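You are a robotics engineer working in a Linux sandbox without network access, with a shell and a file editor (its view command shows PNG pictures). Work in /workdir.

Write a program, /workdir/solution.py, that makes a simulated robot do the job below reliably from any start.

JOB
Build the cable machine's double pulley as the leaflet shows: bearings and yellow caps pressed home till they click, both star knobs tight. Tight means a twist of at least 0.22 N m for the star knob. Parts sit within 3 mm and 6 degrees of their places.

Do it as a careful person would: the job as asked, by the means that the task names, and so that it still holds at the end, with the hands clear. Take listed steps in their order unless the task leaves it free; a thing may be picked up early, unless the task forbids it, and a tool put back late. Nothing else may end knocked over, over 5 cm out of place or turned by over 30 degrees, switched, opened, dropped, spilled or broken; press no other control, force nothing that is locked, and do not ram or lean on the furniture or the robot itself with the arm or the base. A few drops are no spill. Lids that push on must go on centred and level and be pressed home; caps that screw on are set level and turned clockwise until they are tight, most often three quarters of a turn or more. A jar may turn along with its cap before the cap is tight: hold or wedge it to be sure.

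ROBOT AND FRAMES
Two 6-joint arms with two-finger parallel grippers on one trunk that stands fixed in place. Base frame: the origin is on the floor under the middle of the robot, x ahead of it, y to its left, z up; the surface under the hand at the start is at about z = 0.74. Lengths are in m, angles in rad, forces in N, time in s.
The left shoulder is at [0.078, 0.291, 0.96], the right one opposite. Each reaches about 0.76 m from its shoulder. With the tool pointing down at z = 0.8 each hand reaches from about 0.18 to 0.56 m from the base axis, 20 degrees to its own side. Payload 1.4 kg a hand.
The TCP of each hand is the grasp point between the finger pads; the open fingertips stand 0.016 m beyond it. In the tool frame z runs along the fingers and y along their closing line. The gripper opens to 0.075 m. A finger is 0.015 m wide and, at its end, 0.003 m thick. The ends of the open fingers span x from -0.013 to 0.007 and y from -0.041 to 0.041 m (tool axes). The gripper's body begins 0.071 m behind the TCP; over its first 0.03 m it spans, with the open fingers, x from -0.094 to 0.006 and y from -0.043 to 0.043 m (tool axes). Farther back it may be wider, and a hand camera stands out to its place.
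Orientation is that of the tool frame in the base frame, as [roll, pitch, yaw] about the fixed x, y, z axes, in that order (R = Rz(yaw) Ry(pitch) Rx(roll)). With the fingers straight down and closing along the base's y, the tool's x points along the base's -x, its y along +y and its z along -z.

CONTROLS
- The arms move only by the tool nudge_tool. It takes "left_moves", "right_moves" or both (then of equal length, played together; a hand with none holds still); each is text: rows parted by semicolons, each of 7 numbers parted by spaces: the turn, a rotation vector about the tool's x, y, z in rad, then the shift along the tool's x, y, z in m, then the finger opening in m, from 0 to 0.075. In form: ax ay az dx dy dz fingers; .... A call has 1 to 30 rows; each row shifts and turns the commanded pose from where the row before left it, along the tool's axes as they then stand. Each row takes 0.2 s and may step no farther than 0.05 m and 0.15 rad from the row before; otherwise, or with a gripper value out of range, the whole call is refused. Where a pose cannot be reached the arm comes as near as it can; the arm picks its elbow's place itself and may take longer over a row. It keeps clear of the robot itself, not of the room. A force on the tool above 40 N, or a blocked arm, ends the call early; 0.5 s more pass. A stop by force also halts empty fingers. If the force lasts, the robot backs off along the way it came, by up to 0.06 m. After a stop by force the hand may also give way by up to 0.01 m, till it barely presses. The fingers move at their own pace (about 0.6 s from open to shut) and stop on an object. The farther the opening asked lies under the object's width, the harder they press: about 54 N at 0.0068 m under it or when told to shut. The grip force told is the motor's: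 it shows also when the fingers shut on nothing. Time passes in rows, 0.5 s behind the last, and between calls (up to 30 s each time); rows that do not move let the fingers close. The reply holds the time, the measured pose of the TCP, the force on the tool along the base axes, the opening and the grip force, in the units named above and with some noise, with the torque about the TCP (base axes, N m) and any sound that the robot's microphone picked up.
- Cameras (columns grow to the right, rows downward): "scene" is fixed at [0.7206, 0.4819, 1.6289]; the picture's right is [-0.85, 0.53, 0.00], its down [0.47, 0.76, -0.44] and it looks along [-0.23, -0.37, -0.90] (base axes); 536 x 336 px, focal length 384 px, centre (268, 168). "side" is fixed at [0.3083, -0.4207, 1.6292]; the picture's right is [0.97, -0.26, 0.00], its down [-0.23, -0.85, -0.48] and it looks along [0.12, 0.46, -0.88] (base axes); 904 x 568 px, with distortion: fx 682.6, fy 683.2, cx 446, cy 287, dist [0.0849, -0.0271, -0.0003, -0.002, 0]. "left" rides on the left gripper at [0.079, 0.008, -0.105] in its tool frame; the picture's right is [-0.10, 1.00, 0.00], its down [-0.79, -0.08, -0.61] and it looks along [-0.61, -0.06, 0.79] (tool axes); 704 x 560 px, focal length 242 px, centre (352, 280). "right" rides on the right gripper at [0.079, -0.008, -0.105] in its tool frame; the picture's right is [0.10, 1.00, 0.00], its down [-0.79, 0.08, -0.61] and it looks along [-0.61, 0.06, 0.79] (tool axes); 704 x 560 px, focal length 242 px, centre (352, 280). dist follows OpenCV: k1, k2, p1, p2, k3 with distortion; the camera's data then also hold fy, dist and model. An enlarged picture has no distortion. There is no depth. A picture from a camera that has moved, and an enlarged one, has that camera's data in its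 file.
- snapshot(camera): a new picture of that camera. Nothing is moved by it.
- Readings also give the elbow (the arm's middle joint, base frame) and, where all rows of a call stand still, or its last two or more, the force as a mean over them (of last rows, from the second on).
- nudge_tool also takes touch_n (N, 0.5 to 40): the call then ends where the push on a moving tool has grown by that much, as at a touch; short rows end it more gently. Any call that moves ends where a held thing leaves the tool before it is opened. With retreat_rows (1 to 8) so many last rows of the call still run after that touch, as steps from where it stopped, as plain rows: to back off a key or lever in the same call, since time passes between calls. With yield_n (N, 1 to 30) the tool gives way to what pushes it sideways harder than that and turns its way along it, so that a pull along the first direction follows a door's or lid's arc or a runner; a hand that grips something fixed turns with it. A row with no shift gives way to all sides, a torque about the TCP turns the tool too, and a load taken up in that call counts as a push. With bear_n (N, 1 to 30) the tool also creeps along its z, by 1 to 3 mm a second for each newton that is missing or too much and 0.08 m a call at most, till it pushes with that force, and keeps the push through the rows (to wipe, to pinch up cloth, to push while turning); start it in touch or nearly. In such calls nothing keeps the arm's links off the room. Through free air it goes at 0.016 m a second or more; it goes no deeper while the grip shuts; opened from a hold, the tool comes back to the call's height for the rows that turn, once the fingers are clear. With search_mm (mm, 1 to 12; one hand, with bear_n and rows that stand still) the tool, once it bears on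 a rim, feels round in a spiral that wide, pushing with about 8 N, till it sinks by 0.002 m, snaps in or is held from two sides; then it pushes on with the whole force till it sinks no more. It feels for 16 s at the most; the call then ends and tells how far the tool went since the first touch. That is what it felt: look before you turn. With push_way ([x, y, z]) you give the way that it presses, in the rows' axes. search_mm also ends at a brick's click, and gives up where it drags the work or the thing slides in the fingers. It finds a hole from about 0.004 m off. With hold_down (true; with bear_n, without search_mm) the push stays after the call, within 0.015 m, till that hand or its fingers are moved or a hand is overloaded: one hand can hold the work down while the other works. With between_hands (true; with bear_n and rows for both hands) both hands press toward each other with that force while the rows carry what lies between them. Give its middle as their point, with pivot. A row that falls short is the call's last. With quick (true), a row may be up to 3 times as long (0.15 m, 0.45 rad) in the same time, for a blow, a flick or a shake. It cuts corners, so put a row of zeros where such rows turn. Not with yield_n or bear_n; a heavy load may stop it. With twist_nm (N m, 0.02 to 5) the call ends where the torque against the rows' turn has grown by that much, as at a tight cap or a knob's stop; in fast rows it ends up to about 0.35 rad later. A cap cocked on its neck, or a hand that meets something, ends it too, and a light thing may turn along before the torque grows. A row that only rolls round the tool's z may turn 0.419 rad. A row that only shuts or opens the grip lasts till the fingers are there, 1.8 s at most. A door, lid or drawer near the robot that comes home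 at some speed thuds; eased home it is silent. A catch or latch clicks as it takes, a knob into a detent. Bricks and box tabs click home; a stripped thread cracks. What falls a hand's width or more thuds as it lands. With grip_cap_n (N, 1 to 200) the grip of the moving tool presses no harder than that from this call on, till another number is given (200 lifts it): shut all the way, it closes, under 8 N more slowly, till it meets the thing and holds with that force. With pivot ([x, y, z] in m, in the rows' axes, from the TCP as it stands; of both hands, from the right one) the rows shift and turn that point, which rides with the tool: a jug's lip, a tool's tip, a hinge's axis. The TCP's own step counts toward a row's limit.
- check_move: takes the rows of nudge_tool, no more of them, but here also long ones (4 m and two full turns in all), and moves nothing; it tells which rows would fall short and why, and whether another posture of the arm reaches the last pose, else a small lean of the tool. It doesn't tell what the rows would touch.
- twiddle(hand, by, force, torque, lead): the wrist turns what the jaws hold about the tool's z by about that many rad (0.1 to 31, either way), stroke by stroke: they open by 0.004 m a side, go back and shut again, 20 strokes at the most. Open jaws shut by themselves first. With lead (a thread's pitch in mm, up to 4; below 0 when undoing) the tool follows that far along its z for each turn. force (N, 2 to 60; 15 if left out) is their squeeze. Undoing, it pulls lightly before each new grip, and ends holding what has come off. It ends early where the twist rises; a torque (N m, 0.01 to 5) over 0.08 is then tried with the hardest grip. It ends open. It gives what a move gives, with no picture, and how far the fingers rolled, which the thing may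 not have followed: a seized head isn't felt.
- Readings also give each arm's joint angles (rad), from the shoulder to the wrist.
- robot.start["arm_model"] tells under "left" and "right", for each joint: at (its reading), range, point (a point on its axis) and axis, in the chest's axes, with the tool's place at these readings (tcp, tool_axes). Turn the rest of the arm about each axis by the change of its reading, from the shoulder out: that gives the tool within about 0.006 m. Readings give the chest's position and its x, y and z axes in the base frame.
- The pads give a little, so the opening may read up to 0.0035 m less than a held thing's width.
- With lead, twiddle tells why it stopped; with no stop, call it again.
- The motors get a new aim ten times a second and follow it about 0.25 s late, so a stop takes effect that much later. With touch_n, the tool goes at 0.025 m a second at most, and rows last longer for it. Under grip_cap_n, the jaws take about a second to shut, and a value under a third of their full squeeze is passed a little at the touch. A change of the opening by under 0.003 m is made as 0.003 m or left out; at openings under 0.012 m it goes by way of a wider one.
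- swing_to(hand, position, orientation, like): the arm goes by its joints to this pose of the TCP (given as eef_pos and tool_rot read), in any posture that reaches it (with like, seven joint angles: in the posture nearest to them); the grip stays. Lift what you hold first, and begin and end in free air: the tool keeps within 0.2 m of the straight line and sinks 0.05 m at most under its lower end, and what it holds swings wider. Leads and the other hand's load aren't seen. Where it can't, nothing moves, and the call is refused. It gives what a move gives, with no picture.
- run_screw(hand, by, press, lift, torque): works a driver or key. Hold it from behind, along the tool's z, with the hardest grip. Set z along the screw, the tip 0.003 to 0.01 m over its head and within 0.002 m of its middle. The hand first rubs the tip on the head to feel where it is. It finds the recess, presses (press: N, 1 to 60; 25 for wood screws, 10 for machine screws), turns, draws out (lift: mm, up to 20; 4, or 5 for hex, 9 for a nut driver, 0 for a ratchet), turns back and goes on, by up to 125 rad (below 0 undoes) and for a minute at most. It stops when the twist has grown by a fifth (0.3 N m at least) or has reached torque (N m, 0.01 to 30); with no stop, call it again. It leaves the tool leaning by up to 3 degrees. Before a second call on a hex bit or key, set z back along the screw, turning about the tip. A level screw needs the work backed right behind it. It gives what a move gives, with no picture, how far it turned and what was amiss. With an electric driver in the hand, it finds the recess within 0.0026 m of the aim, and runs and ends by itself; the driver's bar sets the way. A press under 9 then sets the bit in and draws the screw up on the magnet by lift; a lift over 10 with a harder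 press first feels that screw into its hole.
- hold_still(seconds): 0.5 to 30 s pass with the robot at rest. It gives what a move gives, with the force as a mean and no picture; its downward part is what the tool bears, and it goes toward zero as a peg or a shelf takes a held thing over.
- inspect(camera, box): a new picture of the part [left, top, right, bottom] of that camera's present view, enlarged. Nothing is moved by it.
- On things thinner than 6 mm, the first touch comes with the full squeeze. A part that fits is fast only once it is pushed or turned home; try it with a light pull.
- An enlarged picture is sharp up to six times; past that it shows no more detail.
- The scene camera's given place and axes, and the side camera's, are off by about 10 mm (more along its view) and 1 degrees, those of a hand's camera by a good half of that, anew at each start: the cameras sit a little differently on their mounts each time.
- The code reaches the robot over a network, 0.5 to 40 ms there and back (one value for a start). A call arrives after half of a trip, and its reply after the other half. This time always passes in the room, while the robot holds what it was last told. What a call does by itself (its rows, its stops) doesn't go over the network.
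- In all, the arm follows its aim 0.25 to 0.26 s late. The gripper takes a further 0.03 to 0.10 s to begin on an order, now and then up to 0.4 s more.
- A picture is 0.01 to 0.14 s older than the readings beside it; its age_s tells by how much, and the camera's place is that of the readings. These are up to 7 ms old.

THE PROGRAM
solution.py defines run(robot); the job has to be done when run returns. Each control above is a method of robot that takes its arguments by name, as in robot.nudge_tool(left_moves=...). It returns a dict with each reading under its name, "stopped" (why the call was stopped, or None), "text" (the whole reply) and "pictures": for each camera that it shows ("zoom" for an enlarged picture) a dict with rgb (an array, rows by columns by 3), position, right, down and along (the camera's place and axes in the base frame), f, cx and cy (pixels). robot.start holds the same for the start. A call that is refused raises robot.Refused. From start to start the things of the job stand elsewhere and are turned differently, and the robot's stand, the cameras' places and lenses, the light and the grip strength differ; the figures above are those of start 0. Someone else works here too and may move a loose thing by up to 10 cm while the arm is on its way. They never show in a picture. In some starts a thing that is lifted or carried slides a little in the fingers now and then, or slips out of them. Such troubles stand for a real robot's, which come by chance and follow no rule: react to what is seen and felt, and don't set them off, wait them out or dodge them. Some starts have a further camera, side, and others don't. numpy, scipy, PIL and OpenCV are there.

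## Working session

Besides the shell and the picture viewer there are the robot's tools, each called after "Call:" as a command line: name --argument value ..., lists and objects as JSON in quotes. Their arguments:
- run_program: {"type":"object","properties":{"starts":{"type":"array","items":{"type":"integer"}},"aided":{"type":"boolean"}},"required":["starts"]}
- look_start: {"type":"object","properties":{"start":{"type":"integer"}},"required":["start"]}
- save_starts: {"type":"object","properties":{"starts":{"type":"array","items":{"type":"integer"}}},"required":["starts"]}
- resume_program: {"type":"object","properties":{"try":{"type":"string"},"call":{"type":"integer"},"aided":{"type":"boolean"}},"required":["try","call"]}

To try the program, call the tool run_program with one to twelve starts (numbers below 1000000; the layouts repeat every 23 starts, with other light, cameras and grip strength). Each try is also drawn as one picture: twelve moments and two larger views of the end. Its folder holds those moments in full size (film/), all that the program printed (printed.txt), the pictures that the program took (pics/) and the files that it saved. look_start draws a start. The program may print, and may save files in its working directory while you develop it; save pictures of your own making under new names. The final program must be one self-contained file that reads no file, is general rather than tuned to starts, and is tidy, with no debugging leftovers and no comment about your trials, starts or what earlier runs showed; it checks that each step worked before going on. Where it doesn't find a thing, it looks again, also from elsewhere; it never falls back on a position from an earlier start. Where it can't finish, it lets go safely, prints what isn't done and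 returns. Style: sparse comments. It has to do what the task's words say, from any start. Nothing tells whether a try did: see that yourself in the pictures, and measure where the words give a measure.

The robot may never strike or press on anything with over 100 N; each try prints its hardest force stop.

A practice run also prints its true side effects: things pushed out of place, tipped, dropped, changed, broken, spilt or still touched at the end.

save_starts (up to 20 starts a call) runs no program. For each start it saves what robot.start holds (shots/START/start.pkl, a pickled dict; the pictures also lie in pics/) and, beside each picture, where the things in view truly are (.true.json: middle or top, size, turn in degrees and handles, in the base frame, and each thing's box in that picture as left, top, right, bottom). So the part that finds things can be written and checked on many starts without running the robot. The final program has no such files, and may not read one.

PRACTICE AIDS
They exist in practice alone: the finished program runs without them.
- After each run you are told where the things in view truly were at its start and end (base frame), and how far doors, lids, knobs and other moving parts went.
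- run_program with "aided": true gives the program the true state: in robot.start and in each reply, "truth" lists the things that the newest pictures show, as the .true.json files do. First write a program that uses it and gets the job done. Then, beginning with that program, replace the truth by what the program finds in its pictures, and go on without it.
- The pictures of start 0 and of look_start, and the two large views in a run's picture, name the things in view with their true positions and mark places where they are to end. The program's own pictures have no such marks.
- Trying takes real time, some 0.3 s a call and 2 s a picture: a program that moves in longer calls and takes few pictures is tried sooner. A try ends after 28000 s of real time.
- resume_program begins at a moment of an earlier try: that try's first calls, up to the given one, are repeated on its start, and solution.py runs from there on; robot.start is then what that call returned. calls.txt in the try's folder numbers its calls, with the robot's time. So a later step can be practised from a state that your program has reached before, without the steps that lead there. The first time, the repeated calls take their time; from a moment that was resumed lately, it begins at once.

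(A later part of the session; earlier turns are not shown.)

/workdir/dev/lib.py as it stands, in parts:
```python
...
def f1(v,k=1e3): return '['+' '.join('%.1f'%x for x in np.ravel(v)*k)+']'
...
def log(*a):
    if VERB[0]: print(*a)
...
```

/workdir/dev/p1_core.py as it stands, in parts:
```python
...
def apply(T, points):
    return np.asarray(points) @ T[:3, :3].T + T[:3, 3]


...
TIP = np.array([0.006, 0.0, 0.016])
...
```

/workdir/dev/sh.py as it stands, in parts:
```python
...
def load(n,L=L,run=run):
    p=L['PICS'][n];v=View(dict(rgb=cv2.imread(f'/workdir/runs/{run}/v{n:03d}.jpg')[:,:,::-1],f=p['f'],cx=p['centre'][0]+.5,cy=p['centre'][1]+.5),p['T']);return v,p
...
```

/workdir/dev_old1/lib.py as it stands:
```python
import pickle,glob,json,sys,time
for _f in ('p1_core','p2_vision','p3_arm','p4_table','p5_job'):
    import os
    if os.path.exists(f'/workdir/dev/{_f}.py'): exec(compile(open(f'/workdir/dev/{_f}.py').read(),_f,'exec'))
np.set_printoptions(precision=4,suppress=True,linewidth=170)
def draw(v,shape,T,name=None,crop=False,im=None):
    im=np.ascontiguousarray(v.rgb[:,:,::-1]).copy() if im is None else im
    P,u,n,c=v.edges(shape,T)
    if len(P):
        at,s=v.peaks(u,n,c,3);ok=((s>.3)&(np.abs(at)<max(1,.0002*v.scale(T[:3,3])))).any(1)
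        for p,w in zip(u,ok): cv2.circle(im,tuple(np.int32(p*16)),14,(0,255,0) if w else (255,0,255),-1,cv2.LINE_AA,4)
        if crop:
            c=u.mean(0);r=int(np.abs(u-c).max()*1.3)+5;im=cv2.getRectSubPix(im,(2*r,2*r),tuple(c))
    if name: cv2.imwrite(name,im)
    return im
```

Call:
run_program --starts '[67,60,53,40,42,58,57,66]'

```text
start 67: the program ran to its end; ended at 1394 s after 846 calls; force stops 0; side effects: none; picture: runs/027_start67/film.png
truly, at the start (base frame, m): axle plate middle [0.494, 0.07, 0.77], turned -88.0 degrees; axle spacer middle [0.391, 0.219, 0.744], turned -82.0 degrees; axle spacer middle [0.681, 0.267, 0.744], turned -145.0 degrees; cable sheave middle [0.476, 0.34, 0.749], turned -88.0 degrees; axle spacer middle [0.709, 0.405, 0.744], turned 172.0 degrees; axle spacer middle [0.411, 0.317, 0.744], turned 68.0 degrees; cable sheave middle [0.469, 0.245, 0.749], turned 67.0 degrees; guard sleeve middle [0.679, 0.026, 0.757], turned -32.0 degrees; guard sleeve middle [0.363, -0.005, 0.757], turned 18.0 degrees; guard sleeve middle [0.427, -0.195, 0.757], turned 61.0 degrees; cover plate middle [0.602, 0.083, 0.756], turned -91.0 degrees; ball bearing middle [0.597, -0.045, 0.744], turned -1.0 degrees; star knob middle [0.282, -0.032, 0.752], turned 69.0 degrees; ball bearing middle [0.363, 0.062, 0.744], turned 36.0 degrees; star knob middle [0.491, -0.233, 0.752], turned 179.0 degrees; post cap middle [0.56, -0.166, 0.747], turned 161.0 degrees
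truly, at the end (base frame, m): axle plate middle [0.412, -0.02, 0.77], turned -120.0 degrees; axle spacer middle [0.432, 0.016, 0.749], turned 172.0 degrees; axle spacer middle [0.433, 0.016, 0.775], turned 96.0 degrees; cable sheave middle [0.432, 0.016, 0.762], turned 152.0 degrees; axle spacer middle [0.392, -0.056, 0.775], turned 52.0 degrees; axle spacer middle [0.392, -0.056, 0.749], turned -44.0 degrees; cable sheave middle [0.391, -0.055, 0.762], turned -46.0 degrees; guard sleeve middle [0.372, -0.09, 0.762], turned -115.0 degrees; guard sleeve middle [0.412, -0.02, 0.762], turned 48.0 degrees; guard sleeve middle [0.453, 0.05, 0.762], turned 105.0 degrees; cover plate middle [0.434, 0.15, 0.742], turned -159.0 degrees; ball bearing middle [0.391, -0.055, 0.766], turned 29.0 degrees; star knob middle [0.282, -0.032, 0.752], turned 69.0 degrees; ball bearing middle [0.432, 0.016, 0.766], turned 49.0 degrees; star knob middle [0.491, -0.233, 0.752], turned 179.0 degrees; post cap middle [0.56, -0.166, 0.747], turned 161.0 degrees
Not mounted: 1 x cover plate, 2 x star knob, 3 x cap

start 60: the program ran to its end; ended at 2451 s after 1464 calls; force stops 0; side effects: none; picture: runs/027_start60/film.png
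truly, at the start (base frame, m): axle plate middle [0.337, 0.059, 0.77], turned -43.0 degrees; axle spacer middle [0.466, 0.031, 0.744], turned 71.0 degrees; axle spacer middle [0.599, 0.365, 0.744], turned 62.0 degrees; cable sheave middle [0.394, 0.242, 0.749], turned -153.0 degrees; axle spacer middle [0.499, 0.299, 0.744], turned -5.0 degrees; axle spacer middle [0.572, 0.034, 0.744], turned 91.0 degrees; cable sheave middle [0.441, 0.356, 0.749], turned 98.0 degrees; guard sleeve middle [0.51, -0.304, 0.757], turned 13.0 degrees; guard sleeve middle [0.512, 0.155, 0.757], turned -109.0 degrees; guard sleeve middle [0.306, -0.299, 0.757], turned -10.0 degrees; cover plate middle [0.653, -0.001, 0.756], turned -90.0 degrees; ball bearing middle [0.573, 0.187, 0.744], turned 30.0 degrees; star knob middle [0.342, -0.09, 0.752], turned 54.0 degrees; ball bearing middle [0.642, 0.191, 0.744], turned -90.0 degrees; star knob middle [0.496, -0.081, 0.752], turned 10.0 degrees; post cap middle [0.579, -0.138, 0.747], turned -103.0 degrees
truly, at the end (base frame, m): axle plate middle [0.282, 0.008, 0.77], turned -107.0 degrees; axle spacer middle [0.294, 0.047, 0.749], turned 99.0 degrees; axle spacer middle [0.294, 0.048, 0.775], turned -60.0 degrees; cable sheave middle [0.27, -0.031, 0.762], turned 115.0 degrees; axle spacer middle [0.271, -0.032, 0.749], turned -113.0 degrees; axle spacer middle [0.271, -0.031, 0.775], turned 16.0 degrees; cable sheave middle [0.294, 0.047, 0.762], turned -25.0 degrees; guard sleeve middle [0.306, 0.086, 0.762], turned 88.0 degrees; guard sleeve middle [0.283, 0.008, 0.762], turned 160.0 degrees; guard sleeve middle [0.26, -0.07, 0.762], turned 19.0 degrees; cover plate middle [0.283, 0.007, 0.782], turned -107.0 degrees; ball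 bearing middle [0.294, 0.047, 0.766], turned -62.0 degrees; star knob middle [0.271, -0.031, 0.796], turned 76.0 degrees; ball bearing middle [0.27, -0.031, 0.766], turned 163.0 degrees; star knob middle [0.294, 0.047, 0.796], turned 35.0 degrees; post cap middle [0.282, 0.008, 0.792], turned -41.0 degrees
The double pulley is built.

start 53: the program ran to its end; ended at 2383 s after 1377 calls; force stops 0; side effects: none; picture: runs/027_start53/film.png
truly, at the start (base frame, m): axle plate middle [0.559, 0.056, 0.77], turned -93.0 degrees; axle spacer middle [0.669, 0.283, 0.744], turned -79.0 degrees; axle spacer middle [0.461, 0.188, 0.744], turned -139.0 degrees; cable sheave middle [0.445, 0.286, 0.749], turned 146.0 degrees; axle spacer middle [0.388, 0.044, 0.744], turned 172.0 degrees; axle spacer middle [0.564, 0.207, 0.744], turned 150.0 degrees; cable sheave middle [0.748, 0.315, 0.749], turned 112.0 degrees; guard sleeve middle [0.499, -0.049, 0.757], turned -74.0 degrees; guard sleeve middle [0.515, -0.327, 0.757], turned -159.0 degrees; guard sleeve middle [0.657, -0.326, 0.757], turned 35.0 degrees; cover plate middle [0.682, 0.149, 0.756], turned -92.0 degrees; ball bearing middle [0.567, 0.487, 0.744], turned 119.0 degrees; star knob middle [0.48, 0.076, 0.752], turned 100.0 degrees; ball bearing middle [0.505, 0.41, 0.744], turned -130.0 degrees; star knob middle [0.471, -0.214, 0.752], turned -86.0 degrees; post cap middle [0.476, -0.263, 0.747], turned 8.0 degrees
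truly, at the end (base frame, m): axle plate middle [0.3, 0.002, 0.77], turned -105.0 degrees; axle spacer middle [0.311, 0.042, 0.775], turned 178.0 degrees; axle spacer middle [0.29, -0.038, 0.749], turned 130.0 degrees; cable sheave middle [0.289, -0.037, 0.762], turned 41.0 degrees; axle spacer middle [0.311, 0.041, 0.749], turned 96.0 degrees; axle spacer middle [0.289, -0.038, 0.775], turned 59.0 degrees; cable sheave middle [0.311, 0.042, 0.762], turned 7.0 degrees; guard sleeve middle [0.279, -0.076, 0.762], turned -29.0 degrees; guard sleeve middle [0.301, 0.002, 0.762], turned -86.0 degrees; guard sleeve middle [0.322, 0.081, 0.762], turned 116.0 degrees; cover plate middle [0.301, 0.002, 0.782], turned 75.0 degrees; ball bearing middle [0.311, 0.042, 0.766], turned -14.0 degrees; star knob middle [0.311, 0.042, 0.796], turned 61.0 degrees; ball bearing middle [0.289, -0.037, 0.766], turned 115.0 degrees; star knob middle [0.29, -0.038, 0.796], turned -8.0 degrees; post cap middle [0.322, 0.08, 0.792], turned 82.0 degrees
The double pulley is built.

start 40: the program ran to its end; ended at 2372 s after 1301 calls; force stops 0; side effects: none; picture: runs/027_start40/film.png
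truly, at the start (base frame, m): axle plate middle [0.531, 0.046, 0.77], turned -96.0 degrees; axle spacer middle [0.64, 0.25, 0.744], turned -149.0 degrees; axle spacer middle [0.64, 0.343, 0.744], turned -154.0 degrees; cable sheave middle [0.46, 0.342, 0.749], turned 153.0 degrees; axle spacer middle [0.351, 0.157, 0.744], turned -158.0 degrees; axle spacer middle [0.683, 0.052, 0.744], turned 23.0 degrees; cable sheave middle [0.547, 0.341, 0.749], turned 169.0 degrees; guard sleeve middle [0.532, 0.186, 0.757], turned 79.0 degrees; guard sleeve middle [0.311, -0.011, 0.757], turned -110.0 degrees; guard sleeve middle [0.635, -0.191, 0.757], turned 37.0 degrees; cover plate middle [0.623, 0.07, 0.756], turned -90.0 degrees; ball bearing middle [0.427, 0.216, 0.744], turned -151.0 degrees; star knob middle [0.632, -0.089, 0.752], turned 34.0 degrees; ball bearing middle [0.368, 0.096, 0.744], turned -120.0 degrees; star knob middle [0.283, -0.083, 0.752], turned -10.0 degrees; post cap middle [0.439, -0.169, 0.747], turned -69.0 degrees
truly, at the end (base frame, m): axle plate middle [0.373, -0.002, 0.77], turned -119.0 degrees; axle spacer middle [0.353, -0.038, 0.775], turned 92.0 degrees; axle spacer middle [0.392, 0.033, 0.749], turned 85.0 degrees; cable sheave middle [0.393, 0.034, 0.762], turned 34.0 degrees; axle spacer middle [0.353, -0.038, 0.749], turned -162.0 degrees; axle spacer middle [0.393, 0.034, 0.775], turned -98.0 degrees; cable sheave middle [0.353, -0.037, 0.762], turned -155.0 degrees; guard sleeve middle [0.333, -0.073, 0.762], turned -22.0 degrees; guard sleeve middle [0.373, -0.002, 0.762], turned 175.0 degrees; guard sleeve middle [0.413, 0.069, 0.762], turned 82.0 degrees; cover plate middle [0.373, -0.003, 0.782], turned 61.0 degrees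; ball bearing middle [0.353, -0.037, 0.766], turned 105.0 degrees; star knob middle [0.393, 0.033, 0.796], turned 45.0 degrees; ball bearing middle [0.393, 0.034, 0.766], turned 151.0 degrees; star knob middle [0.353, -0.038, 0.796], turned -24.0 degrees; post cap middle [0.333, -0.073, 0.792], turned -22.0 degrees
The double pulley is built.

start 42: the program ran to its end; ended at 2144 s after 1281 calls; force stops 0; side effects: none; picture: runs/027_start42/film.png
truly, at the start (base frame, m): axle plate middle [0.5, 0.085, 0.77], turned -88.0 degrees; axle spacer middle [0.483, 0.223, 0.744], turned -102.0 degrees; axle spacer middle [0.421, -0.043, 0.744], turned 73.0 degrees; cable sheave middle [0.388, 0.155, 0.749], turned -160.0 degrees; axle spacer middle [0.298, 0.203, 0.744], turned -91.0 degrees; axle spacer middle [0.615, 0.256, 0.744], turned -89.0 degrees; cable sheave middle [0.444, 0.48, 0.749], turned -160.0 degrees; guard sleeve middle [0.546, -0.278, 0.757], turned -58.0 degrees; guard sleeve middle [0.647, -0.067, 0.757], turned -163.0 degrees; guard sleeve middle [0.464, -0.078, 0.757], turned -52.0 degrees; cover plate middle [0.603, 0.122, 0.756], turned -107.0 degrees; ball bearing middle [0.4, 0.062, 0.744], turned -106.0 degrees; star knob middle [0.585, -0.133, 0.752], turned -88.0 degrees; ball bearing middle [0.323, 0.271, 0.744], turned -171.0 degrees; star knob middle [0.457, -0.249, 0.752], turned 41.0 degrees; post cap middle [0.423, -0.115, 0.747], turned -150.0 degrees
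truly, at the end (base frame, m): axle plate middle [0.316, -0.071, 0.77], turned -109.0 degrees; axle spacer middle [0.302, -0.111, 0.749], turned 164.0 degrees; axle spacer middle [0.329, -0.032, 0.749], turned 100.0 degrees; cable sheave middle [0.329, -0.032, 0.762], turned 122.0 degrees; axle spacer middle [0.329, -0.033, 0.775], turned -80.0 degrees; axle spacer middle [0.302, -0.11, 0.775], turned 162.0 degrees; cable sheave middle [0.302, -0.11, 0.762], turned 66.0 degrees; guard sleeve middle [0.341, 0.005, 0.762], turned 13.0 degrees; guard sleeve middle [0.289, -0.148, 0.762], turned -106.0 degrees; guard sleeve middle [0.315, -0.072, 0.762], turned -10.0 degrees; cover plate middle [0.316, -0.071, 0.782], turned 72.0 degrees; ball bearing middle [0.329, -0.032, 0.766], turned -169.0 degrees; star knob middle [0.303, -0.11, 0.796], turned -22.0 degrees; ball bearing middle [0.302, -0.11, 0.766], turned 118.0 degrees; star knob middle [0.329, -0.032, 0.796], turned 59.0 degrees; post cap middle [0.342, 0.005, 0.792], turned -108.0 degrees
The double pulley is built.

start 58: the program ran to its end; ended at 2029 s after 1161 calls; force stops 0; side effects: none; picture: runs/027_start58/film.png
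truly, at the start (base frame, m): axle plate middle [0.521, 0.101, 0.77], turned -69.0 degrees; axle spacer middle [0.34, 0.101, 0.744], turned 95.0 degrees; axle spacer middle [0.44, 0.434, 0.744], turned -27.0 degrees; cable sheave middle [0.277, 0.288, 0.749], turned 78.0 degrees; axle spacer middle [0.452, 0.307, 0.744], turned -45.0 degrees; axle spacer middle [0.589, 0.274, 0.744], turned 127.0 degrees; cable sheave middle [0.409, 0.226, 0.749], turned -77.0 degrees; guard sleeve middle [0.675, -0.171, 0.757], turned -90.0 degrees; guard sleeve middle [0.616, -0.084, 0.757], turned 116.0 degrees; guard sleeve middle [0.678, -0.056, 0.757], turned 112.0 degrees; cover plate middle [0.652, 0.079, 0.756], turned -95.0 degrees; ball bearing middle [0.406, 0.118, 0.744], turned 28.0 degrees; star knob middle [0.379, -0.307, 0.752], turned -35.0 degrees; ball bearing middle [0.498, 0.372, 0.744], turned -136.0 degrees; star knob middle [0.363, 0.005, 0.752], turned -144.0 degrees; post cap middle [0.416, -0.11, 0.747], turned -70.0 degrees
truly, at the end (base frame, m): axle plate middle [0.286, 0.004, 0.77], turned -91.0 degrees; axle spacer middle [0.285, -0.037, 0.775], turned 19.0 degrees; axle spacer middle [0.287, 0.044, 0.775], turned -147.0 degrees; cable sheave middle [0.286, -0.037, 0.762], turned 63.0 degrees; axle spacer middle [0.286, -0.038, 0.749], turned -136.0 degrees; axle spacer middle [0.287, 0.044, 0.749], turned 36.0 degrees; cable sheave middle [0.286, 0.045, 0.762], turned -152.0 degrees; guard sleeve middle [0.285, -0.077, 0.762], turned -15.0 degrees; guard sleeve middle [0.287, 0.085, 0.762], turned 176.0 degrees; guard sleeve middle [0.286, 0.003, 0.762], turned 170.0 degrees; cover plate middle [0.286, 0.003, 0.782], turned 89.0 degrees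; ball bearing middle [0.286, -0.037, 0.766], turned -35.0 degrees; star knob middle [0.287, 0.045, 0.796], turned 14.0 degrees; ball bearing middle [0.286, 0.045, 0.766], turned 118.0 degrees; star knob middle [0.286, -0.037, 0.796], turned -63.0 degrees; post cap middle [0.288, 0.085, 0.792], turned -13.0 degrees
The double pulley is built.

start 57: the program ran to its end; ended at 2511 s after 1502 calls; force stops 0; side effects: none; picture: runs/027_start57/film.png
truly, at the start (base frame, m): axle plate middle [0.498, -0.031, 0.77], turned -87.0 degrees; axle spacer middle [0.406, 0.113, 0.744], turned 8.0 degrees; axle spacer middle [0.417, 0.052, 0.744], turned -109.0 degrees; cable sheave middle [0.631, 0.166, 0.749], turned 53.0 degrees; axle spacer middle [0.661, 0.038, 0.744], turned 163.0 degrees; axle spacer middle [0.348, -0.072, 0.744], turned -123.0 degrees; cable sheave middle [0.446, 0.314, 0.749], turned 38.0 degrees; guard sleeve middle [0.435, -0.478, 0.757], turned -66.0 degrees; guard sleeve middle [0.653, -0.056, 0.757], turned -173.0 degrees; guard sleeve middle [0.426, -0.196, 0.757], turned 176.0 degrees; cover plate middle [0.582, -0.034, 0.756], turned -95.0 degrees; ball bearing middle [0.535, 0.255, 0.744], turned 36.0 degrees; star knob middle [0.541, -0.273, 0.752], turned 135.0 degrees; ball bearing middle [0.426, -0.063, 0.744], turned -32.0 degrees; star knob middle [0.455, -0.334, 0.752], turned -92.0 degrees; post cap middle [0.616, -0.225, 0.747], turned 65.0 degrees
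truly, at the end (base frame, m): axle plate middle [0.287, -0.005, 0.77], turned -106.0 degrees; axle spacer middle [0.298, 0.034, 0.775], turned -64.0 degrees; axle spacer middle [0.298, 0.034, 0.749], turned -81.0 degrees; cable sheave middle [0.275, -0.044, 0.762], turned -50.0 degrees; axle spacer middle [0.276, -0.045, 0.775], turned 71.0 degrees; axle spacer middle [0.275, -0.045, 0.749], turned -94.0 degrees; cable sheave middle [0.298, 0.034, 0.762], turned -68.0 degrees; guard sleeve middle [0.287, -0.006, 0.762], turned 38.0 degrees; guard sleeve middle [0.265, -0.084, 0.762], turned -114.0 degrees; guard sleeve middle [0.308, 0.072, 0.762], turned -124.0 degrees; cover plate middle [0.288, -0.005, 0.782], turned -106.0 degrees; ball bearing middle [0.275, -0.044, 0.766], turned -70.0 degrees; star knob middle [0.276, -0.045, 0.796], turned -167.0 degrees; ball bearing middle [0.298, 0.034, 0.766], turned 12.0 degrees; star knob middle [0.298, 0.034, 0.796], turned -22.0 degrees; post cap middle [0.265, -0.083, 0.792], turned 123.0 degrees
The double pulley is built.

start 66: the program ran to its end; ended at 2286 s after 1353 calls; force stops 0; side effects: none; picture: runs/027_start66/film.png
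truly, at the start (base frame, m): axle plate middle [0.357, 0.15, 0.77], turned -48.0 degrees; axle spacer middle [0.441, 0.32, 0.744], turned 121.0 degrees; axle spacer middle [0.476, 0.116, 0.744], turned 39.0 degrees; cable sheave middle [0.348, 0.364, 0.749], turned -124.0 degrees; axle spacer middle [0.683, 0.269, 0.744], turned 33.0 degrees; axle spacer middle [0.529, 0.178, 0.744], turned -30.0 degrees; cable sheave middle [0.574, 0.388, 0.749], turned 99.0 degrees; guard sleeve middle [0.271, -0.192, 0.757], turned 113.0 degrees; guard sleeve middle [0.384, -0.056, 0.757], turned -146.0 degrees; guard sleeve middle [0.668, 0.042, 0.757], turned 23.0 degrees; cover plate middle [0.605, 0.099, 0.756], turned -88.0 degrees; ball bearing middle [0.426, 0.455, 0.744], turned -118.0 degrees; star knob middle [0.544, -0.158, 0.752], turned 132.0 degrees; ball bearing middle [0.627, 0.553, 0.744], turned 127.0 degrees; star knob middle [0.619, -0.13, 0.752], turned -10.0 degrees; post cap middle [0.522, 0.127, 0.747], turned -126.0 degrees
truly, at the end (base frame, m): axle plate middle [0.309, 0.007, 0.77], turned -104.0 degrees; axle spacer middle [0.299, -0.033, 0.749], turned 17.0 degrees; axle spacer middle [0.318, 0.046, 0.775], turned -34.0 degrees; cable sheave middle [0.318, 0.047, 0.762], turned 132.0 degrees; axle spacer middle [0.299, -0.033, 0.775], turned -71.0 degrees; axle spacer middle [0.319, 0.046, 0.749], turned -120.0 degrees; cable sheave middle [0.299, -0.033, 0.762], turned -20.0 degrees; guard sleeve middle [0.309, 0.007, 0.762], turned 85.0 degrees; guard sleeve middle [0.328, 0.085, 0.762], turned -100.0 degrees; guard sleeve middle [0.29, -0.072, 0.762], turned -65.0 degrees; cover plate middle [0.308, 0.006, 0.782], turned 77.0 degrees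; ball bearing middle [0.318, 0.047, 0.766], turned 107.0 degrees; star knob middle [0.319, 0.046, 0.796], turned 107.0 degrees; ball bearing middle [0.299, -0.033, 0.766], turned -3.0 degrees; star knob middle [0.299, -0.033, 0.796], turned 45.0 degrees; post cap middle [0.29, -0.072, 0.792], turned 147.0 degrees
The double pulley is built.
```

```bash
cd /workdir/runs; for s in 67 60 53 40 42 58 57 66; do echo "== $s"; grep "FAILED\|CRASH\|blocked\|   ! [^h]\|thud\|END" 027_start$s/out.txt | cut -c1-170 | head -14; done
```

```text
== 67
564/115 FAILED the cover plate is not between the fingers ['mount', 'fetch', 'bring', 'carry', 'pick', 'grip']
616/124 FAILED the left arm does not reach ['mount', 'thread', 'travel', 'cross', 'straight', 'need']
653/130 FAILED the left arm does not reach ['mount', 'thread', 'travel', 'cross', 'straight', 'need']
690/136 FAILED the left arm does not reach ['mount', 'thread', 'travel', 'cross', 'straight', 'need']
729/142 FAILED the left arm does not reach ['mount', 'thread', 'travel', 'cross', 'straight', 'need']
766/148 FAILED the left arm does not reach ['mount', 'thread', 'travel', 'cross', 'straight', 'need']
802/154 FAILED the left arm does not reach ['mount', 'thread', 'travel', 'cross', 'straight', 'need']
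838/160 FAILED the left arm does not reach ['mount', 'thread', 'travel', 'cross', 'straight', 'need']
846/160 END 11 sim 1394 real 1345 cpu 116
== 60
586/109 FAILED the cover plate is not between the fingers ['mount', 'fetch', 'bring', 'carry', 'pick', 'grip']
637/115 FAILED the cover plate is not between the fingers ['mount', 'fetch', 'bring', 'carry', 'pick', 'grip']
1437/198 blocked [-2.2 0.7 1.2]
1464/204 END 17 sim 2451 real 3810 cpu 148
== 53
105/23 blocked [-0.6 -0.4 0.7]
332/69 FAILED the spacer is not where it was ['mount', 'fetch', 'pick', 'measure', 'see_thing']
612/123    ! stopped in row 6 (left hand): the held thing left the tool; the commanded pose is now the measured one
612/123 FAILED stopped in row 6 (left hand): the held thing left the tool; the commanded pose is now the measured one ['mount', 'thread', 'lift', 'follow', '_logged', 'pl
1199/173 FAILED the right arm does not reach ['mount', 'screw', 'twist', 'need']
1377/206 END 17 sim 2383 real 3848 cpu 192
== 40
483/106    ! stopped in row 10 (left hand): the held thing left the tool; the commanded pose is now the measured one
483/106 FAILED stopped in row 10 (left hand): the held thing left the tool; the commanded pose is now the measured one ['mount', 'thread', 'lift', 'follow', '_logged', 'p
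1301/195 END 17 sim 2372 real 3911 cpu 232
== 42
1281/190 END 17 sim 2144 real 3550 cpu 93
== 58
1161/185 END 17 sim 2029 real 3576 cpu 118
== 57
189/41 FAILED the sheave is not where it was ['mount', 'fetch', 'pick', 'measure', 'see_thing']
676/125    ! stopped in row 5 (right hand): the held thing left the tool; the commanded pose is now the measured one
676/125 FAILED stopped in row 5 (right hand): the held thing left the tool; the commanded pose is now the measured one ['mount', 'thread', 'align', 'follow', '_logged', '
721/130 FAILED the cover plate is not between the fingers ['mount', 'fetch', 'bring', 'carry', 'pick', 'grip']
1502/214 END 17 sim 2511 real 3890 cpu 155
== 66
118/25    ! stopped in row 8 (left hand): the held thing left the tool; the commanded pose is now the measured one
118/25 FAILED stopped in row 8 (left hand): the held thing left the tool; the commanded pose is now the measured one ['mount', 'thread', 'lift', 'follow', '_logged', 'pla
561/113    ! stopped in row 7 (left hand): the held thing left the tool; the commanded pose is now the measured one
561/113 FAILED stopped in row 7 (left hand): the held thing left the tool; the commanded pose is now the measured one ['mount', 'fetch', 'bring', 'carry', 'put_down', 'fo
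628/125 FAILED the star knob is not where it was ['mount', 'fetch', 'pick', 'measure', 'see_thing']
1353/201 END 17 sim 2286 real 3768 cpu 115
```

```bash
cd /workdir/runs; grep "stations\|PUT axle" 027*/out.txt | sed 's/np.float64//g' | cut -c1-150; awk -F/ '$1>=545 && $1<=622' 027_start67/out.txt | grep -v "cand\|slab" | cut -c1-150; echo; awk -F/ '$1>=560 && $1<=690' 027_start60/out.txt | grep -v "cand\|slab" | cut -c1-150;  awk -F/ '$1>=700 && $1<=775' 027_start57/out.txt | grep -v "cand\|slab" | cut -c1-150
```

```text
027_start40/out.txt:26/6 stations 1781 [(6.96), (7.15), (7.29), (7.29), (7.29)] now inf
027_start40/out.txt:36/8 PUT axle plate [390.0 0.0 740.0] 1.0471975511965976
027_start42/out.txt:67/15 stations 1196 [(3.23), (3.23), (3.33), (3.33), (3.33)] now 7.107406052996918
027_start42/out.txt:81/17 PUT axle plate [315.0 -75.0 740.0] -1.8325957145940461
027_start53/out.txt:26/6 stations 1334 [(4.64), (4.64), (4.64), (4.76), (4.76)] now inf
027_start53/out.txt:42/8 PUT axle plate [315.0 0.0 740.0] 1.3089969389957472
027_start57/out.txt:26/6 stations 2288 [(5.64), (5.64), (5.83), (5.83), (5.85)] now inf
027_start57/out.txt:38/8 PUT axle plate [290.0 0.0 740.0] -1.8325957145940461
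027_start58/out.txt:26/6 stations 2132 [(4.73), (4.73), (4.94), (4.94), (5.16)] now inf
027_start58/out.txt:36/8 PUT axle plate [290.0 0.0 740.0] -1.5707963267948968
027_start60/out.txt:32/7 stations 701 [(3.37), (3.53), (3.58), (3.58), (3.58)] now 9.727347538445741
027_start60/out.txt:44/9 PUT axle plate [290.0 0.0 740.0] -1.8325957145940461
027_start66/out.txt:26/6 stations 1756 [(5.45), (5.45), (5.55), (5.55), (5.55)] now 6.460984455883108
027_start66/out.txt:36/8 PUT axle plate [315.0 0.0 740.0] -1.8325957145940461
027_start67/out.txt:26/6 stations 1980 [(7.25), (7.25), (8.1), (8.27), (8.82)] now inf
027_start67/out.txt:35/8 PUT axle plate [415.0 -25.0 740.0] -2.0943951023931957
545/111 sunk [0.2 0.9 0.5] [-0.8  0.9  0.9]
549/112 plate left q 0.79 n 93 [-0.0 0.1 -0.9 0.2 0.3 0.6]
549/112 mounted sleeve q 0.93 n 53 [0.1 0.5 0.8] [0.7 4.4 1000.0]
549/112 CHECKPOINT 11 sim 875 real 900 cpu 42
549/112 PICK cover plate left yaw -1 tilt 28 [603.0 79.0 754.0]
552/113 thing cover plate q 0.82 n 208 [3.2 -13.5 -6.0 -5.3 -2.9 3.2] [597.6 76.1 757.2]
554/114 thing cover plate q 0.79 n 188 [1.1 10.3 16.4 5.8 4.8 -4.2] [603.4 80.9 753.0]
556/115 thing cover plate q 0.78 n 197 [-2.0 -2.7 -6.5 -1.4 -1.3 0.9] [602.0 79.7 753.9]
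559/115 short [6.4]
560/115 short [8.2]
561/115 at [2.9 1.0 6.0]
563/115 grip w 63.1 f 0
564/115 FAILED the cover plate is not between the fingers ['mount', 'fetch', 'bring', 'carry', 'pick', 'grip']
579/117 plate right q 0.78 n 276 [-2.6 -1.2 8.6 5.3 -0.3 -0.3]
579/117 SURVEY 0 {}
579/117 CHECKPOINT 11 sim 922 real 949 cpu 53
579/117 PICK cover plate left yaw -1 tilt 28 [602.0 79.7 754.0]
585/118 thing cover plate q 0.82 n 209 [1.6 -11.5 -5.7 -2.8 -3.2 2.8] [599.2 76.5 756.8]
587/119 thing cover plate q 0.78 n 185 [-1.6 1.4 14.2 5.7 3.7 -0.8] [604.9 80.2 756.1]
589/120 thing cover plate q 0.78 n 196 [2.8 2.9 -9.1 -4.7 -2.4 -1.5] [600.2 77.9 754.6]
591/121 thing cover plate q 0.78 n 193 [-0.9 3.3 8.3 3.0 3.8 -1.1] [603.2 81.7 753.5]
594/121 short [1.5]
595/121 short [0.6]
595/121 at [-0.2 -2.9 1.6]
597/121 grip w 69.9 f 52
597/121 PUT cover plate [465.0 150.0 740.0] -2.748893571891069
602/121 down [461.8 149.8 740.0] w 69.9
605/121 PICK cover plate left yaw 23 tilt 24 [461.8 149.8 740.0]
608/122 thing cover plate q 0.95 n 177 [-1.0 4.3 -6.8 -0.5 1.1 -0.8] [461.3 150.9 739.2]
610/123 thing cover plate q 0.87 n 174 [1.0 -2.7 0.7 -0.2 -1.2 -0.1] [461.0 149.7 739.1]
612/123 short [1.2]
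612/123 at [2.6 -0.1 1.2]
614/123 grip w 55.9 f 52
616/124 load cover plate q 0.89 n 174 [-1.7 -3.1 0.6 -0.4 -0.1 -0.1] w 55.9
616/124 THREAD cover plate 0.0 cost 0.54 yaw 0 [3.8 -0.1 18.1] [-405.5 -2.5 -914.1]
616/124 FAILED the left arm does not reach ['mount', 'thread', 'travel', 'cross', 'straight', 'need']
616/124 PUT cover plate [440.0 150.0 740.0] -2.7545290294036584
619/124 down [438.5 150.9 740.0] w 55.9

560/107 thing cover plate q 0.80 n 204 [-0.6 -21.4 5.5 -3.3 7.9 3.1] [652.0 8.1 757.1]
560/107 PICK cover plate left yaw 1 tilt 51 [652.0 8.1 757.1]
564/108 thing cover plate q 0.79 n 200 [1.7 16.1 0.9 -0.8 -3.0 -1.6] [651.2 5.1 755.4]
566/109 thing cover plate q 0.81 n 205 [1.9 5.5 4.5 -0.3 -2.8 -1.3] [650.9 2.3 754.2]
581/109 short [8.2]
582/109 short [6.9]
583/109 at [2.9 12.3 7.8]
585/109 grip w 63.8 f 0
586/109 FAILED the cover plate is not between the fingers ['mount', 'fetch', 'bring', 'carry', 'pick', 'grip']
603/111 plate left q 0.79 n 289 [-2.9 0.3 -6.6 1.1 1.6 -0.5]
603/111 SURVEY 0 {'star knob': 1}
611/112 SURVEY 1 {}
611/112 CHECKPOINT 11 sim 942 real 961 cpu 50
617/113 thing cover plate q 0.80 n 202 [-0.9 -23.0 6.2 1.0 5.9 3.0] [651.9 8.3 757.0]
617/113 PICK cover plate left yaw 1 tilt 51 [651.9 8.3 757.0]
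622/114 thing cover plate q 0.77 n 196 [2.4 20.5 0.2 -0.2 -3.2 -1.1] [651.7 5.0 755.8]
624/115 thing cover plate q 0.87 n 217 [0.7 0.5 -0.4 -1.9 -2.9 -1.1] [649.8 2.1 754.8]
632/115 short [15.3]
633/115 short [5.2]
634/115 at [0.7 7.5 6.8]
636/115 grip w 63.0 f 0
637/115 FAILED the cover plate is not between the fingers ['mount', 'fetch', 'bring', 'carry', 'pick', 'grip']
654/117 plate left q 0.77 n 282 [-4.1 -0.1 -7.8 0.8 0.7 -0.1]
654/117 SURVEY 0 {'star knob': 1}
662/118 SURVEY 1 {}
662/118 CHECKPOINT 11 sim 1026 real 1030 cpu 61
668/119 thing cover plate q 0.81 n 205 [2.0 -14.7 7.9 2.0 5.5 1.9] [651.8 7.6 755.9]
668/119 PICK cover plate left yaw 1 tilt 51 [651.8 7.6 755.9]
671/120 thing cover plate q 0.77 n 195 [-0.9 12.2 -3.4 -0.8 -3.8 -0.5] [651.0 3.8 755.4]
673/121 thing cover plate q 0.87 n 217 [-0.7 -0.2 -4.1 0.1 0.1 -0.6] [651.1 3.9 754.8]
680/121 short [-0.4]
680/121 at [0.6 0.8 0.6]
682/121 grip w 70.0 f 59
682/121 PUT cover plate [438.9 100.4 740.1] -1.963495408493621
687/121 down [442.4 100.4 743.0] w 70.0
690/121 PICK cover plate right yaw 67 tilt 27 [442.4 100.4 740.0]
702/129 thing cover plate q 0.92 n 194 [5.4 6.0 6.2 -2.0 -1.7 -1.5] [345.7 -23.1 738.5]
704/130 thing cover plate q 0.92 n 61 [-4.6 -6.2 -4.2 -1.1 -0.8 0.3] [344.6 -23.9 738.8]
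716/130 short [5.0]
717/130 short [4.8]
718/130 at [-0.9 1.9 5.9]
720/130 grip w 63.4 f 0
721/130 FAILED the cover plate is not between the fingers ['mount', 'fetch', 'bring', 'carry', 'pick', 'grip']
736/132 plate right q 0.65 n 241 [0.3 -3.4 3.8 1.3 -0.2 -0.2]
736/132 SURVEY 0 {}
736/132 CHECKPOINT 11 sim 1131 real 1139 cpu 86
736/132 PICK cover plate left yaw -14 tilt 10 [344.6 -23.9 740.0]
742/133 thing cover plate q 0.95 n 208 [3.0 -7.5 6.2 1.4 2.0 -2.1] [346.0 -21.9 737.9]
744/134 thing cover plate q 0.93 n 162 [1.8 14.4 1.3 0.3 -0.3 0.1] [346.4 -22.3 738.0]
760/134 short [2.9]
761/134 short [2.6]
762/134 at [0.8 4.8 3.8]
764/134 grip w 70.0 f 55
764/134 PUT cover plate [390.0 -25.0 740.0] 1.1780972450961724
768/134 down [389.0 -23.5 737.6] w 70.0
771/134 PICK cover plate right yaw 68 tilt 27 [389.0 -23.5 740.0]
```

```bash
cd /workdir/dev; cat an11.py; python3 - <<'E'
from lib import *
L=pickle.load(open('/workdir/runs/027_start67/log.pkl','rb'))
for e in L['LOG']:
    if 549<=e['call']<=563 or 583<=e['call']<=597: print(e['call'],e['by'],'dq',f1(e['q']-e['q0']),'tip',f1(apply(e['tool'],TIP)),'q2 %.2f'%e['q'][2],e['wrench'][3:])
E
python3 sh.py 027_start67 2 700 117 118 119 120
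```

```text
from lib import *
L=pickle.load(open(f'/workdir/runs/{sys.argv[1]}/log.pkl','rb'))
for e in L['LOG']:
    if int(sys.argv[2])<=e['call']<=int(sys.argv[3]):
        print(e['call'],e['by'],'q',np.round(e['q'],3),'dq',f1(e['q']-e['q0']),'aim-q',f1(e['aims'][-2 if len(e['aims'])>1 else 0]-e['q']),'tip',f1(apply(e['tool'],TIP)),e['wrench'][3:])
551 follow dq [-394.3 352.5 -602.5 -10.9 624.6 1449.0] tip [606.3 77.3 812.3] q2 0.46 [ 5.1 -2.   1.2]
553 follow dq [10.5 -42.5 264.8 -193.8 -3.2 1.4] tip [592.1 76.1 765.1] q2 0.72 [ 0.4 -0.4 -1.3]
555 follow dq [-12.3 16.0 -60.6 14.4 8.4 3.5] tip [604.9 79.9 774.5] q2 0.66 [-6.9  2.7 -1.3]
557 follow dq [3.8 1.2 31.5 -38.2 -1.5 -6.5] tip [604.4 77.6 766.4] q2 0.69 [-6.1  2.  -0.8]
558 pulse dq [0.4 0.0 -3.7 8.2 -0.3 -0.8] tip [603.4 77.8 767.0] q2 0.69 [-1.1  0.2 -0.3]
559 follow dq [0.5 18.3 -15.8 3.7 0.5 0.1] tip [603.3 77.7 761.3] q2 0.67 [-2.   0.4 -0.5]
560 follow dq [1.1 3.6 -12.5 2.9 -0.0 0.1] tip [604.9 76.2 763.0] q2 0.66 [ 3.4 -1.2  0.6]
561 feel dq [0.9 11.6 -14.1 14.7 1.5 -0.0] tip [602.9 76.8 759.9] q2 0.65 [ 3.5 -0.9  3.6]
562 relax dq [0.7 -1.0 -1.3 1.3 2.2 0.3] tip [603.1 76.6 760.8] q2 0.64 [-5.   2.3 -0.3]
563 set_opening dq [0.1 0.2 0.3 -0.7 -0.2 -0.8] tip [603.1 76.6 760.6] q2 0.64 [ 0.3  0.3 -1.4]
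584 follow dq [1285.7 1116.2 -1080.8 -298.2 175.3 328.8] tip [598.0 79.7 808.7] q2 0.53 [-3.3  1.5  0.1]
586 follow dq [7.4 3.1 163.9 -170.1 -2.0 -4.0] tip [595.4 75.9 766.1] q2 0.69 [-5.3  2.7 -1.6]
588 follow dq [-12.9 35.6 -91.9 46.6 4.4 8.6] tip [604.8 80.6 771.9] q2 0.60 [ 4.3 -2.2  0.3]
590 follow dq [10.9 -39.5 95.6 -51.3 -2.0 -6.8] tip [596.8 76.9 767.5] q2 0.69 [-3.6  1.6 -1.2]
592 follow dq [-10.2 8.3 -16.1 -14.6 0.2 -0.1] tip [605.0 80.0 768.9] q2 0.68 [-1.6  1.   0.2]
593 pulse dq [0.2 0.5 0.3 0.2 -0.3 0.1] tip [604.8 79.9 768.5] q2 0.68 [-4.4  2.  -0.5]
594 follow dq [-0.2 22.5 -1.6 1.8 0.0 -0.0] tip [600.7 81.8 756.0] q2 0.68 [-3.1  0.9 -0.1]
595 follow dq [0.5 1.1 1.1 -0.5 1.4 -0.4] tip [600.3 81.9 755.1] q2 0.68 [ 0.2 -0.1  1.2]
596 relax dq [0.2 0.4 -1.5 0.6 -0.0 0.0] tip [600.4 81.7 755.3] q2 0.68 [ 4.5 -1.5  0.2]
597 set_opening dq [0.2 -0.5 1.4 -1.8 -1.3 -0.0] tip [600.4 81.3 755.2] q2 0.68 [ 3.6 -1.6  0.6]
```

View /workdir/pics/m.png

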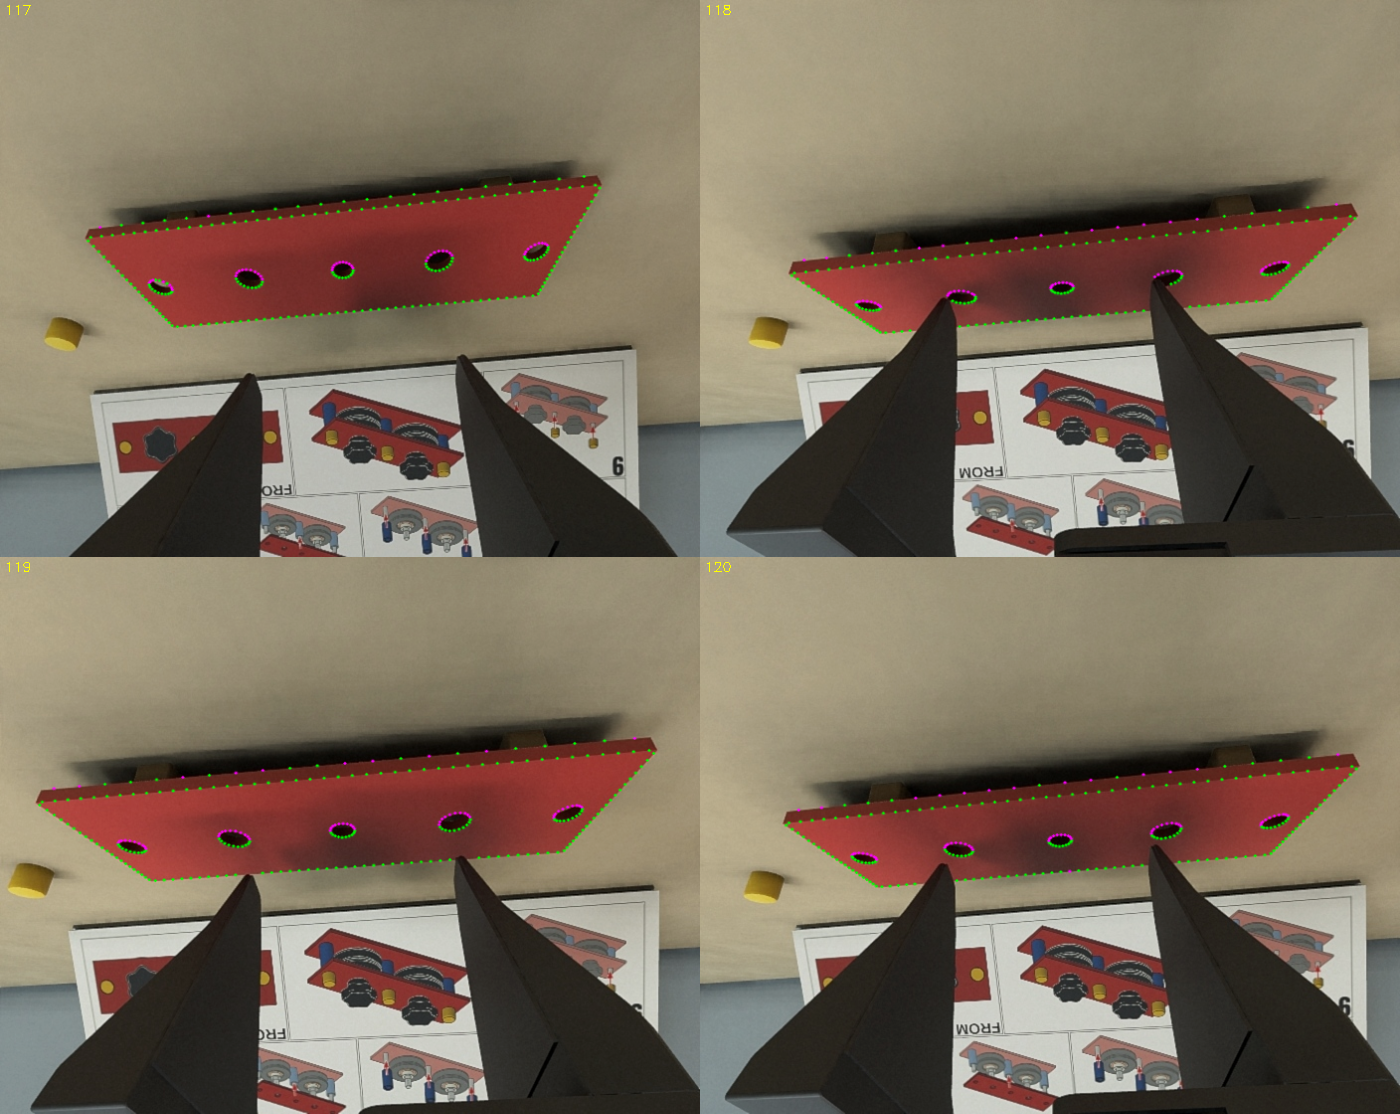

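```bash
cd /workdir/dev; cat > an12.py <<'E'
from lib import *
L=pickle.load(open(f'/workdir/runs/{sys.argv[1]}/log.pkl','rb'))
for e in L['LOG']:
    if int(sys.argv[2])<=e['call']<=int(sys.argv[3]): print(e['call'],e['by'][:6],np.round((e['q']-e['q0'])*1e3).astype(int),'tip',f1(apply(e['tool'],TIP)),np.round(e['wrench'][3:]).astype(int));last=e
print(last['q'])
E
python3 an12.py 027_start60 563 584; python3 an12.py 027_start60 623 634;  python3 an12.py 027_start57 701 718; grep "PICK cover" ../runs/027_start57/out.txt;  python3 an12.py 027_start57 743 762
```

```text
563 follow [  75   19  162 -277  439  383] tip [655.3 7.9 812.1] [ 2 -2 -1]
565 follow [   7   33   99 -132    6    7] tip [651.9 5.7 770.8] [-1  1  0]
567 follow [  5  35 -75   7  10   7] tip [659.5 -1.5 776.7] [-7  4  0]
568 pulse [  0  29 -11  22   0  -1] tip [653.2 2.3 758.8] [-2  1  0]
569 pulse [-3 -1  1  0 -3  0] tip [653.8 3.4 759.0] [-2  1  0]
570 pulse [-1  1 -5  7 -3  0] tip [653.5 3.8 758.8] [ 5 -4  0]
571 pulse [ 1 -1  0  4 -7  0] tip [652.4 2.6 758.5] [ 0  0 -1]
572 pulse [  0 -29  14  -5  -7   0] tip [654.9 -0.1 772.2] [-2  1  0]
573 pulse [ -1   7  23 -19   4   0] tip [652.7 2.8 761.5] [ 5 -2  0]
574 pulse [  0   0   9 -28  -6   0] tip [655.6 0.2 762.2] [-1  1  0]
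575 pulse [0 0 0 0 1 0] tip [655.6 0.3 762.0] [ 2 -2  1]
576 pulse [ 0  0 -2  3  0  0] tip [655.6 0.6 762.3] [-6  4  0]
577 pulse [ 1  0 -2  7 -3 -2] tip [654.4 0.0 761.8] [ 1 -2  0]
578 pulse [0 0 0 3 6 2] tip [654.2 1.1 761.7] [ 4 -2  0]
579 pulse [0 0 0 0 0 0] tip [654.3 1.3 761.8] [ 0 -1  0]
580 pulse [ 1  0 -1  4 -1  0] tip [653.6 1.1 761.5] [ 4 -2  1]
581 follow [ -1   1   2 -20   4  -2] tip [657.0 0.6 763.3] [-8  4  1]
582 follow [  0  14 -15 -12   0  -1] tip [659.9 -0.9 762.1] [-3  2  2]
583 feel [  0  11 -12 -12  12  -4] tip [663.2 -0.3 762.0] [-4  3  1]
584 relax [ 0 -1  0 -1  2  1] tip [663.4 -0.4 762.4] [-5  3  0]
[0.5365 1.3965 0.5955 0.3405 1.9899 0.3526]
623 follow [  5  51  11 -83   0   4] tip [650.9 6.2 762.1] [ 4 -3 -1]
625 follow [  7   0   3 -18   1   2] tip [651.6 0.6 763.8] [-2  1  1]
626 pulse [ 0  0 -2  0  6  0] tip [652.2 1.6 764.6] [-1  0  1]
627 pulse [-1  0  1 -3 -6  0] tip [652.5 0.7 764.6] [ 4 -3 -1]
628 pulse [-1  0  5 -4  5  0] tip [652.7 2.2 763.6] [ 2 -2 -2]
629 pulse [ -1   0  12 -17  -7   0] tip [653.0 1.1 761.2] [ 7 -4  0]
630 pulse [0 0 0 0 0 0] tip [652.8 1.0 761.1] [ 4 -3  0]
631 pulse [ 0 -1  2  0  0  0] tip [652.7 1.2 761.2] [-4  2  1]
632 follow [  0   1 -28   5   0   0] tip [657.5 -1.8 771.0] [-4  4  1]
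633 follow [ 0 16  0 -4  2 -2] tip [655.6 0.0 761.0] [-6  4  2]
634 feel [-1  4 -7 -1  7 -5] tip [657.3 1.6 761.6] [-8  5  1]
[0.5398 1.3861 0.6022 0.3722 1.9929 0.3458]
701 follow [1792  479   63 -646  207  620] tip [345.5 -21.5 810.6] [ 2 -1 -1]
703 follow [   5  124   71 -187    3   13] tip [343.1 -21.9 749.6] [0 1 1]
705 follow [  1   2   0 -26   0 -10] tip [346.9 -26.4 749.8] [0 1 0]
706 pulse [ -3   1   0  14 -11   0] tip [343.9 -24.2 748.8] [0 0 0]
707 pulse [ 4  4  0 -5 11  0] tip [344.2 -24.6 747.6] [1 0 0]
708 pulse [-2  0  0  0 -8  0] tip [343.8 -25.2 747.5] [ 1 -1 -1]
709 pulse [ 2  0  0 -7  0  0] tip [344.3 -26.9 747.9] [ 0  0 -1]
710 pulse [0 0 0 1 0 0] tip [344.2 -26.7 747.8] [0 0 0]
711 pulse [0 0 0 0 0 0] tip [344.1 -26.7 747.8] [-1 -1  0]
712 pulse [-1  0  0  7  0  0] tip [343.1 -25.2 747.4] [ 0 -1  0]
713 pulse [ -1   0   0 -11   0   0] tip [345.1 -27.1 747.9] [ 1  0 -1]
714 pulse [ 0  0  0  3 -2 -1] tip [344.5 -26.7 747.7] [ 0  0 -1]
715 pulse [0 0 0 6 0 1] tip [343.4 -25.6 747.5] [0 0 0]
716 follow [0 7 0 0 0 0] tip [342.6 -24.3 744.7] [-1  0  3]
717 follow [0 0 0 0 0 0] tip [342.6 -24.2 744.6] [-2  0  5]
718 feel [0 0 0 0 0 0] tip [342.6 -24.3 744.7] [-2  0  4]
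[0.8689 0.7015 1.7727 0.3457 1.7262 0.6369]
628/118 PICK cover plate left yaw -6 tilt 41 [585.5 -33.9 754.0]
648/120 PICK cover plate right yaw 23 tilt 20 [440.4 -99.3 740.0]
695/128 PICK cover plate left yaw -14 tilt 20 [347.8 -21.4 740.0]
736/132 PICK cover plate left yaw -14 tilt 10 [344.6 -23.9 740.0]
771/134 PICK cover plate right yaw 68 tilt 27 [389.0 -23.5 740.0]
743 follow [  -8  104   90 -188   -4   -7] tip [340.8 -18.9 749.7] [0 1 0]
745 follow [  2  15  -3 -10   1   9] tip [340.6 -20.1 744.1] [1 1 1]
746 pulse [  0 -15  -1 -13   4   0] tip [345.5 -24.6 750.2] [ 2 -3  0]
747 pulse [ 0  1  0 -3 -3  0] tip [345.4 -25.5 749.8] [ 1 -1  1]
748 pulse [-1  1  6  0  0  1] tip [344.3 -23.5 748.4] [-2  1  0]
749 pulse [  0   9  -1 -13   0   0] tip [345.5 -24.5 744.8] [-1  0  1]
750 pulse [0 0 0 0 0 0] tip [345.4 -24.5 744.8] [-1  1  1]
751 pulse [ 0  0  0  0 -1  0] tip [345.4 -24.4 744.8] [0 1 0]
752 pulse [ 0  0  0  1 -1  0] tip [345.2 -24.5 744.9] [0 0 1]
753 pulse [0 0 0 0 2 0] tip [345.3 -24.4 744.7] [-2  0  0]
754 pulse [ 0  1 -1  0  0  0] tip [345.4 -24.4 744.5] [-2  1  0]
755 pulse [ 0  0  0  0 -1  0] tip [345.3 -24.3 744.5] [-1  1  0]
756 pulse [0 0 0 0 0 0] tip [345.1 -24.4 744.6] [-2  2 -1]
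757 pulse [1 0 0 0 2 0] tip [344.8 -24.6 744.6] [-2  3  0]
758 pulse [ 2 -1  1 17  2  0] tip [341.5 -21.6 744.7] [-1  0 -1]
759 pulse [ 0  0 -1 -3  3  1] tip [342.6 -22.2 744.8] [0 0 0]
760 follow [ 0  7  1  0 -1 -1] tip [341.4 -20.9 741.8] [1 0 2]
761 follow [-1  1  0  0  0  0] tip [341.5 -20.7 741.5] [-1  0  3]
762 feel [-1 -1  0  0  0  0] tip [341.9 -20.3 741.8] [-1  0  5]
[0.8234 0.8093 1.5692 0.5854 1.6284 0.6211]
```

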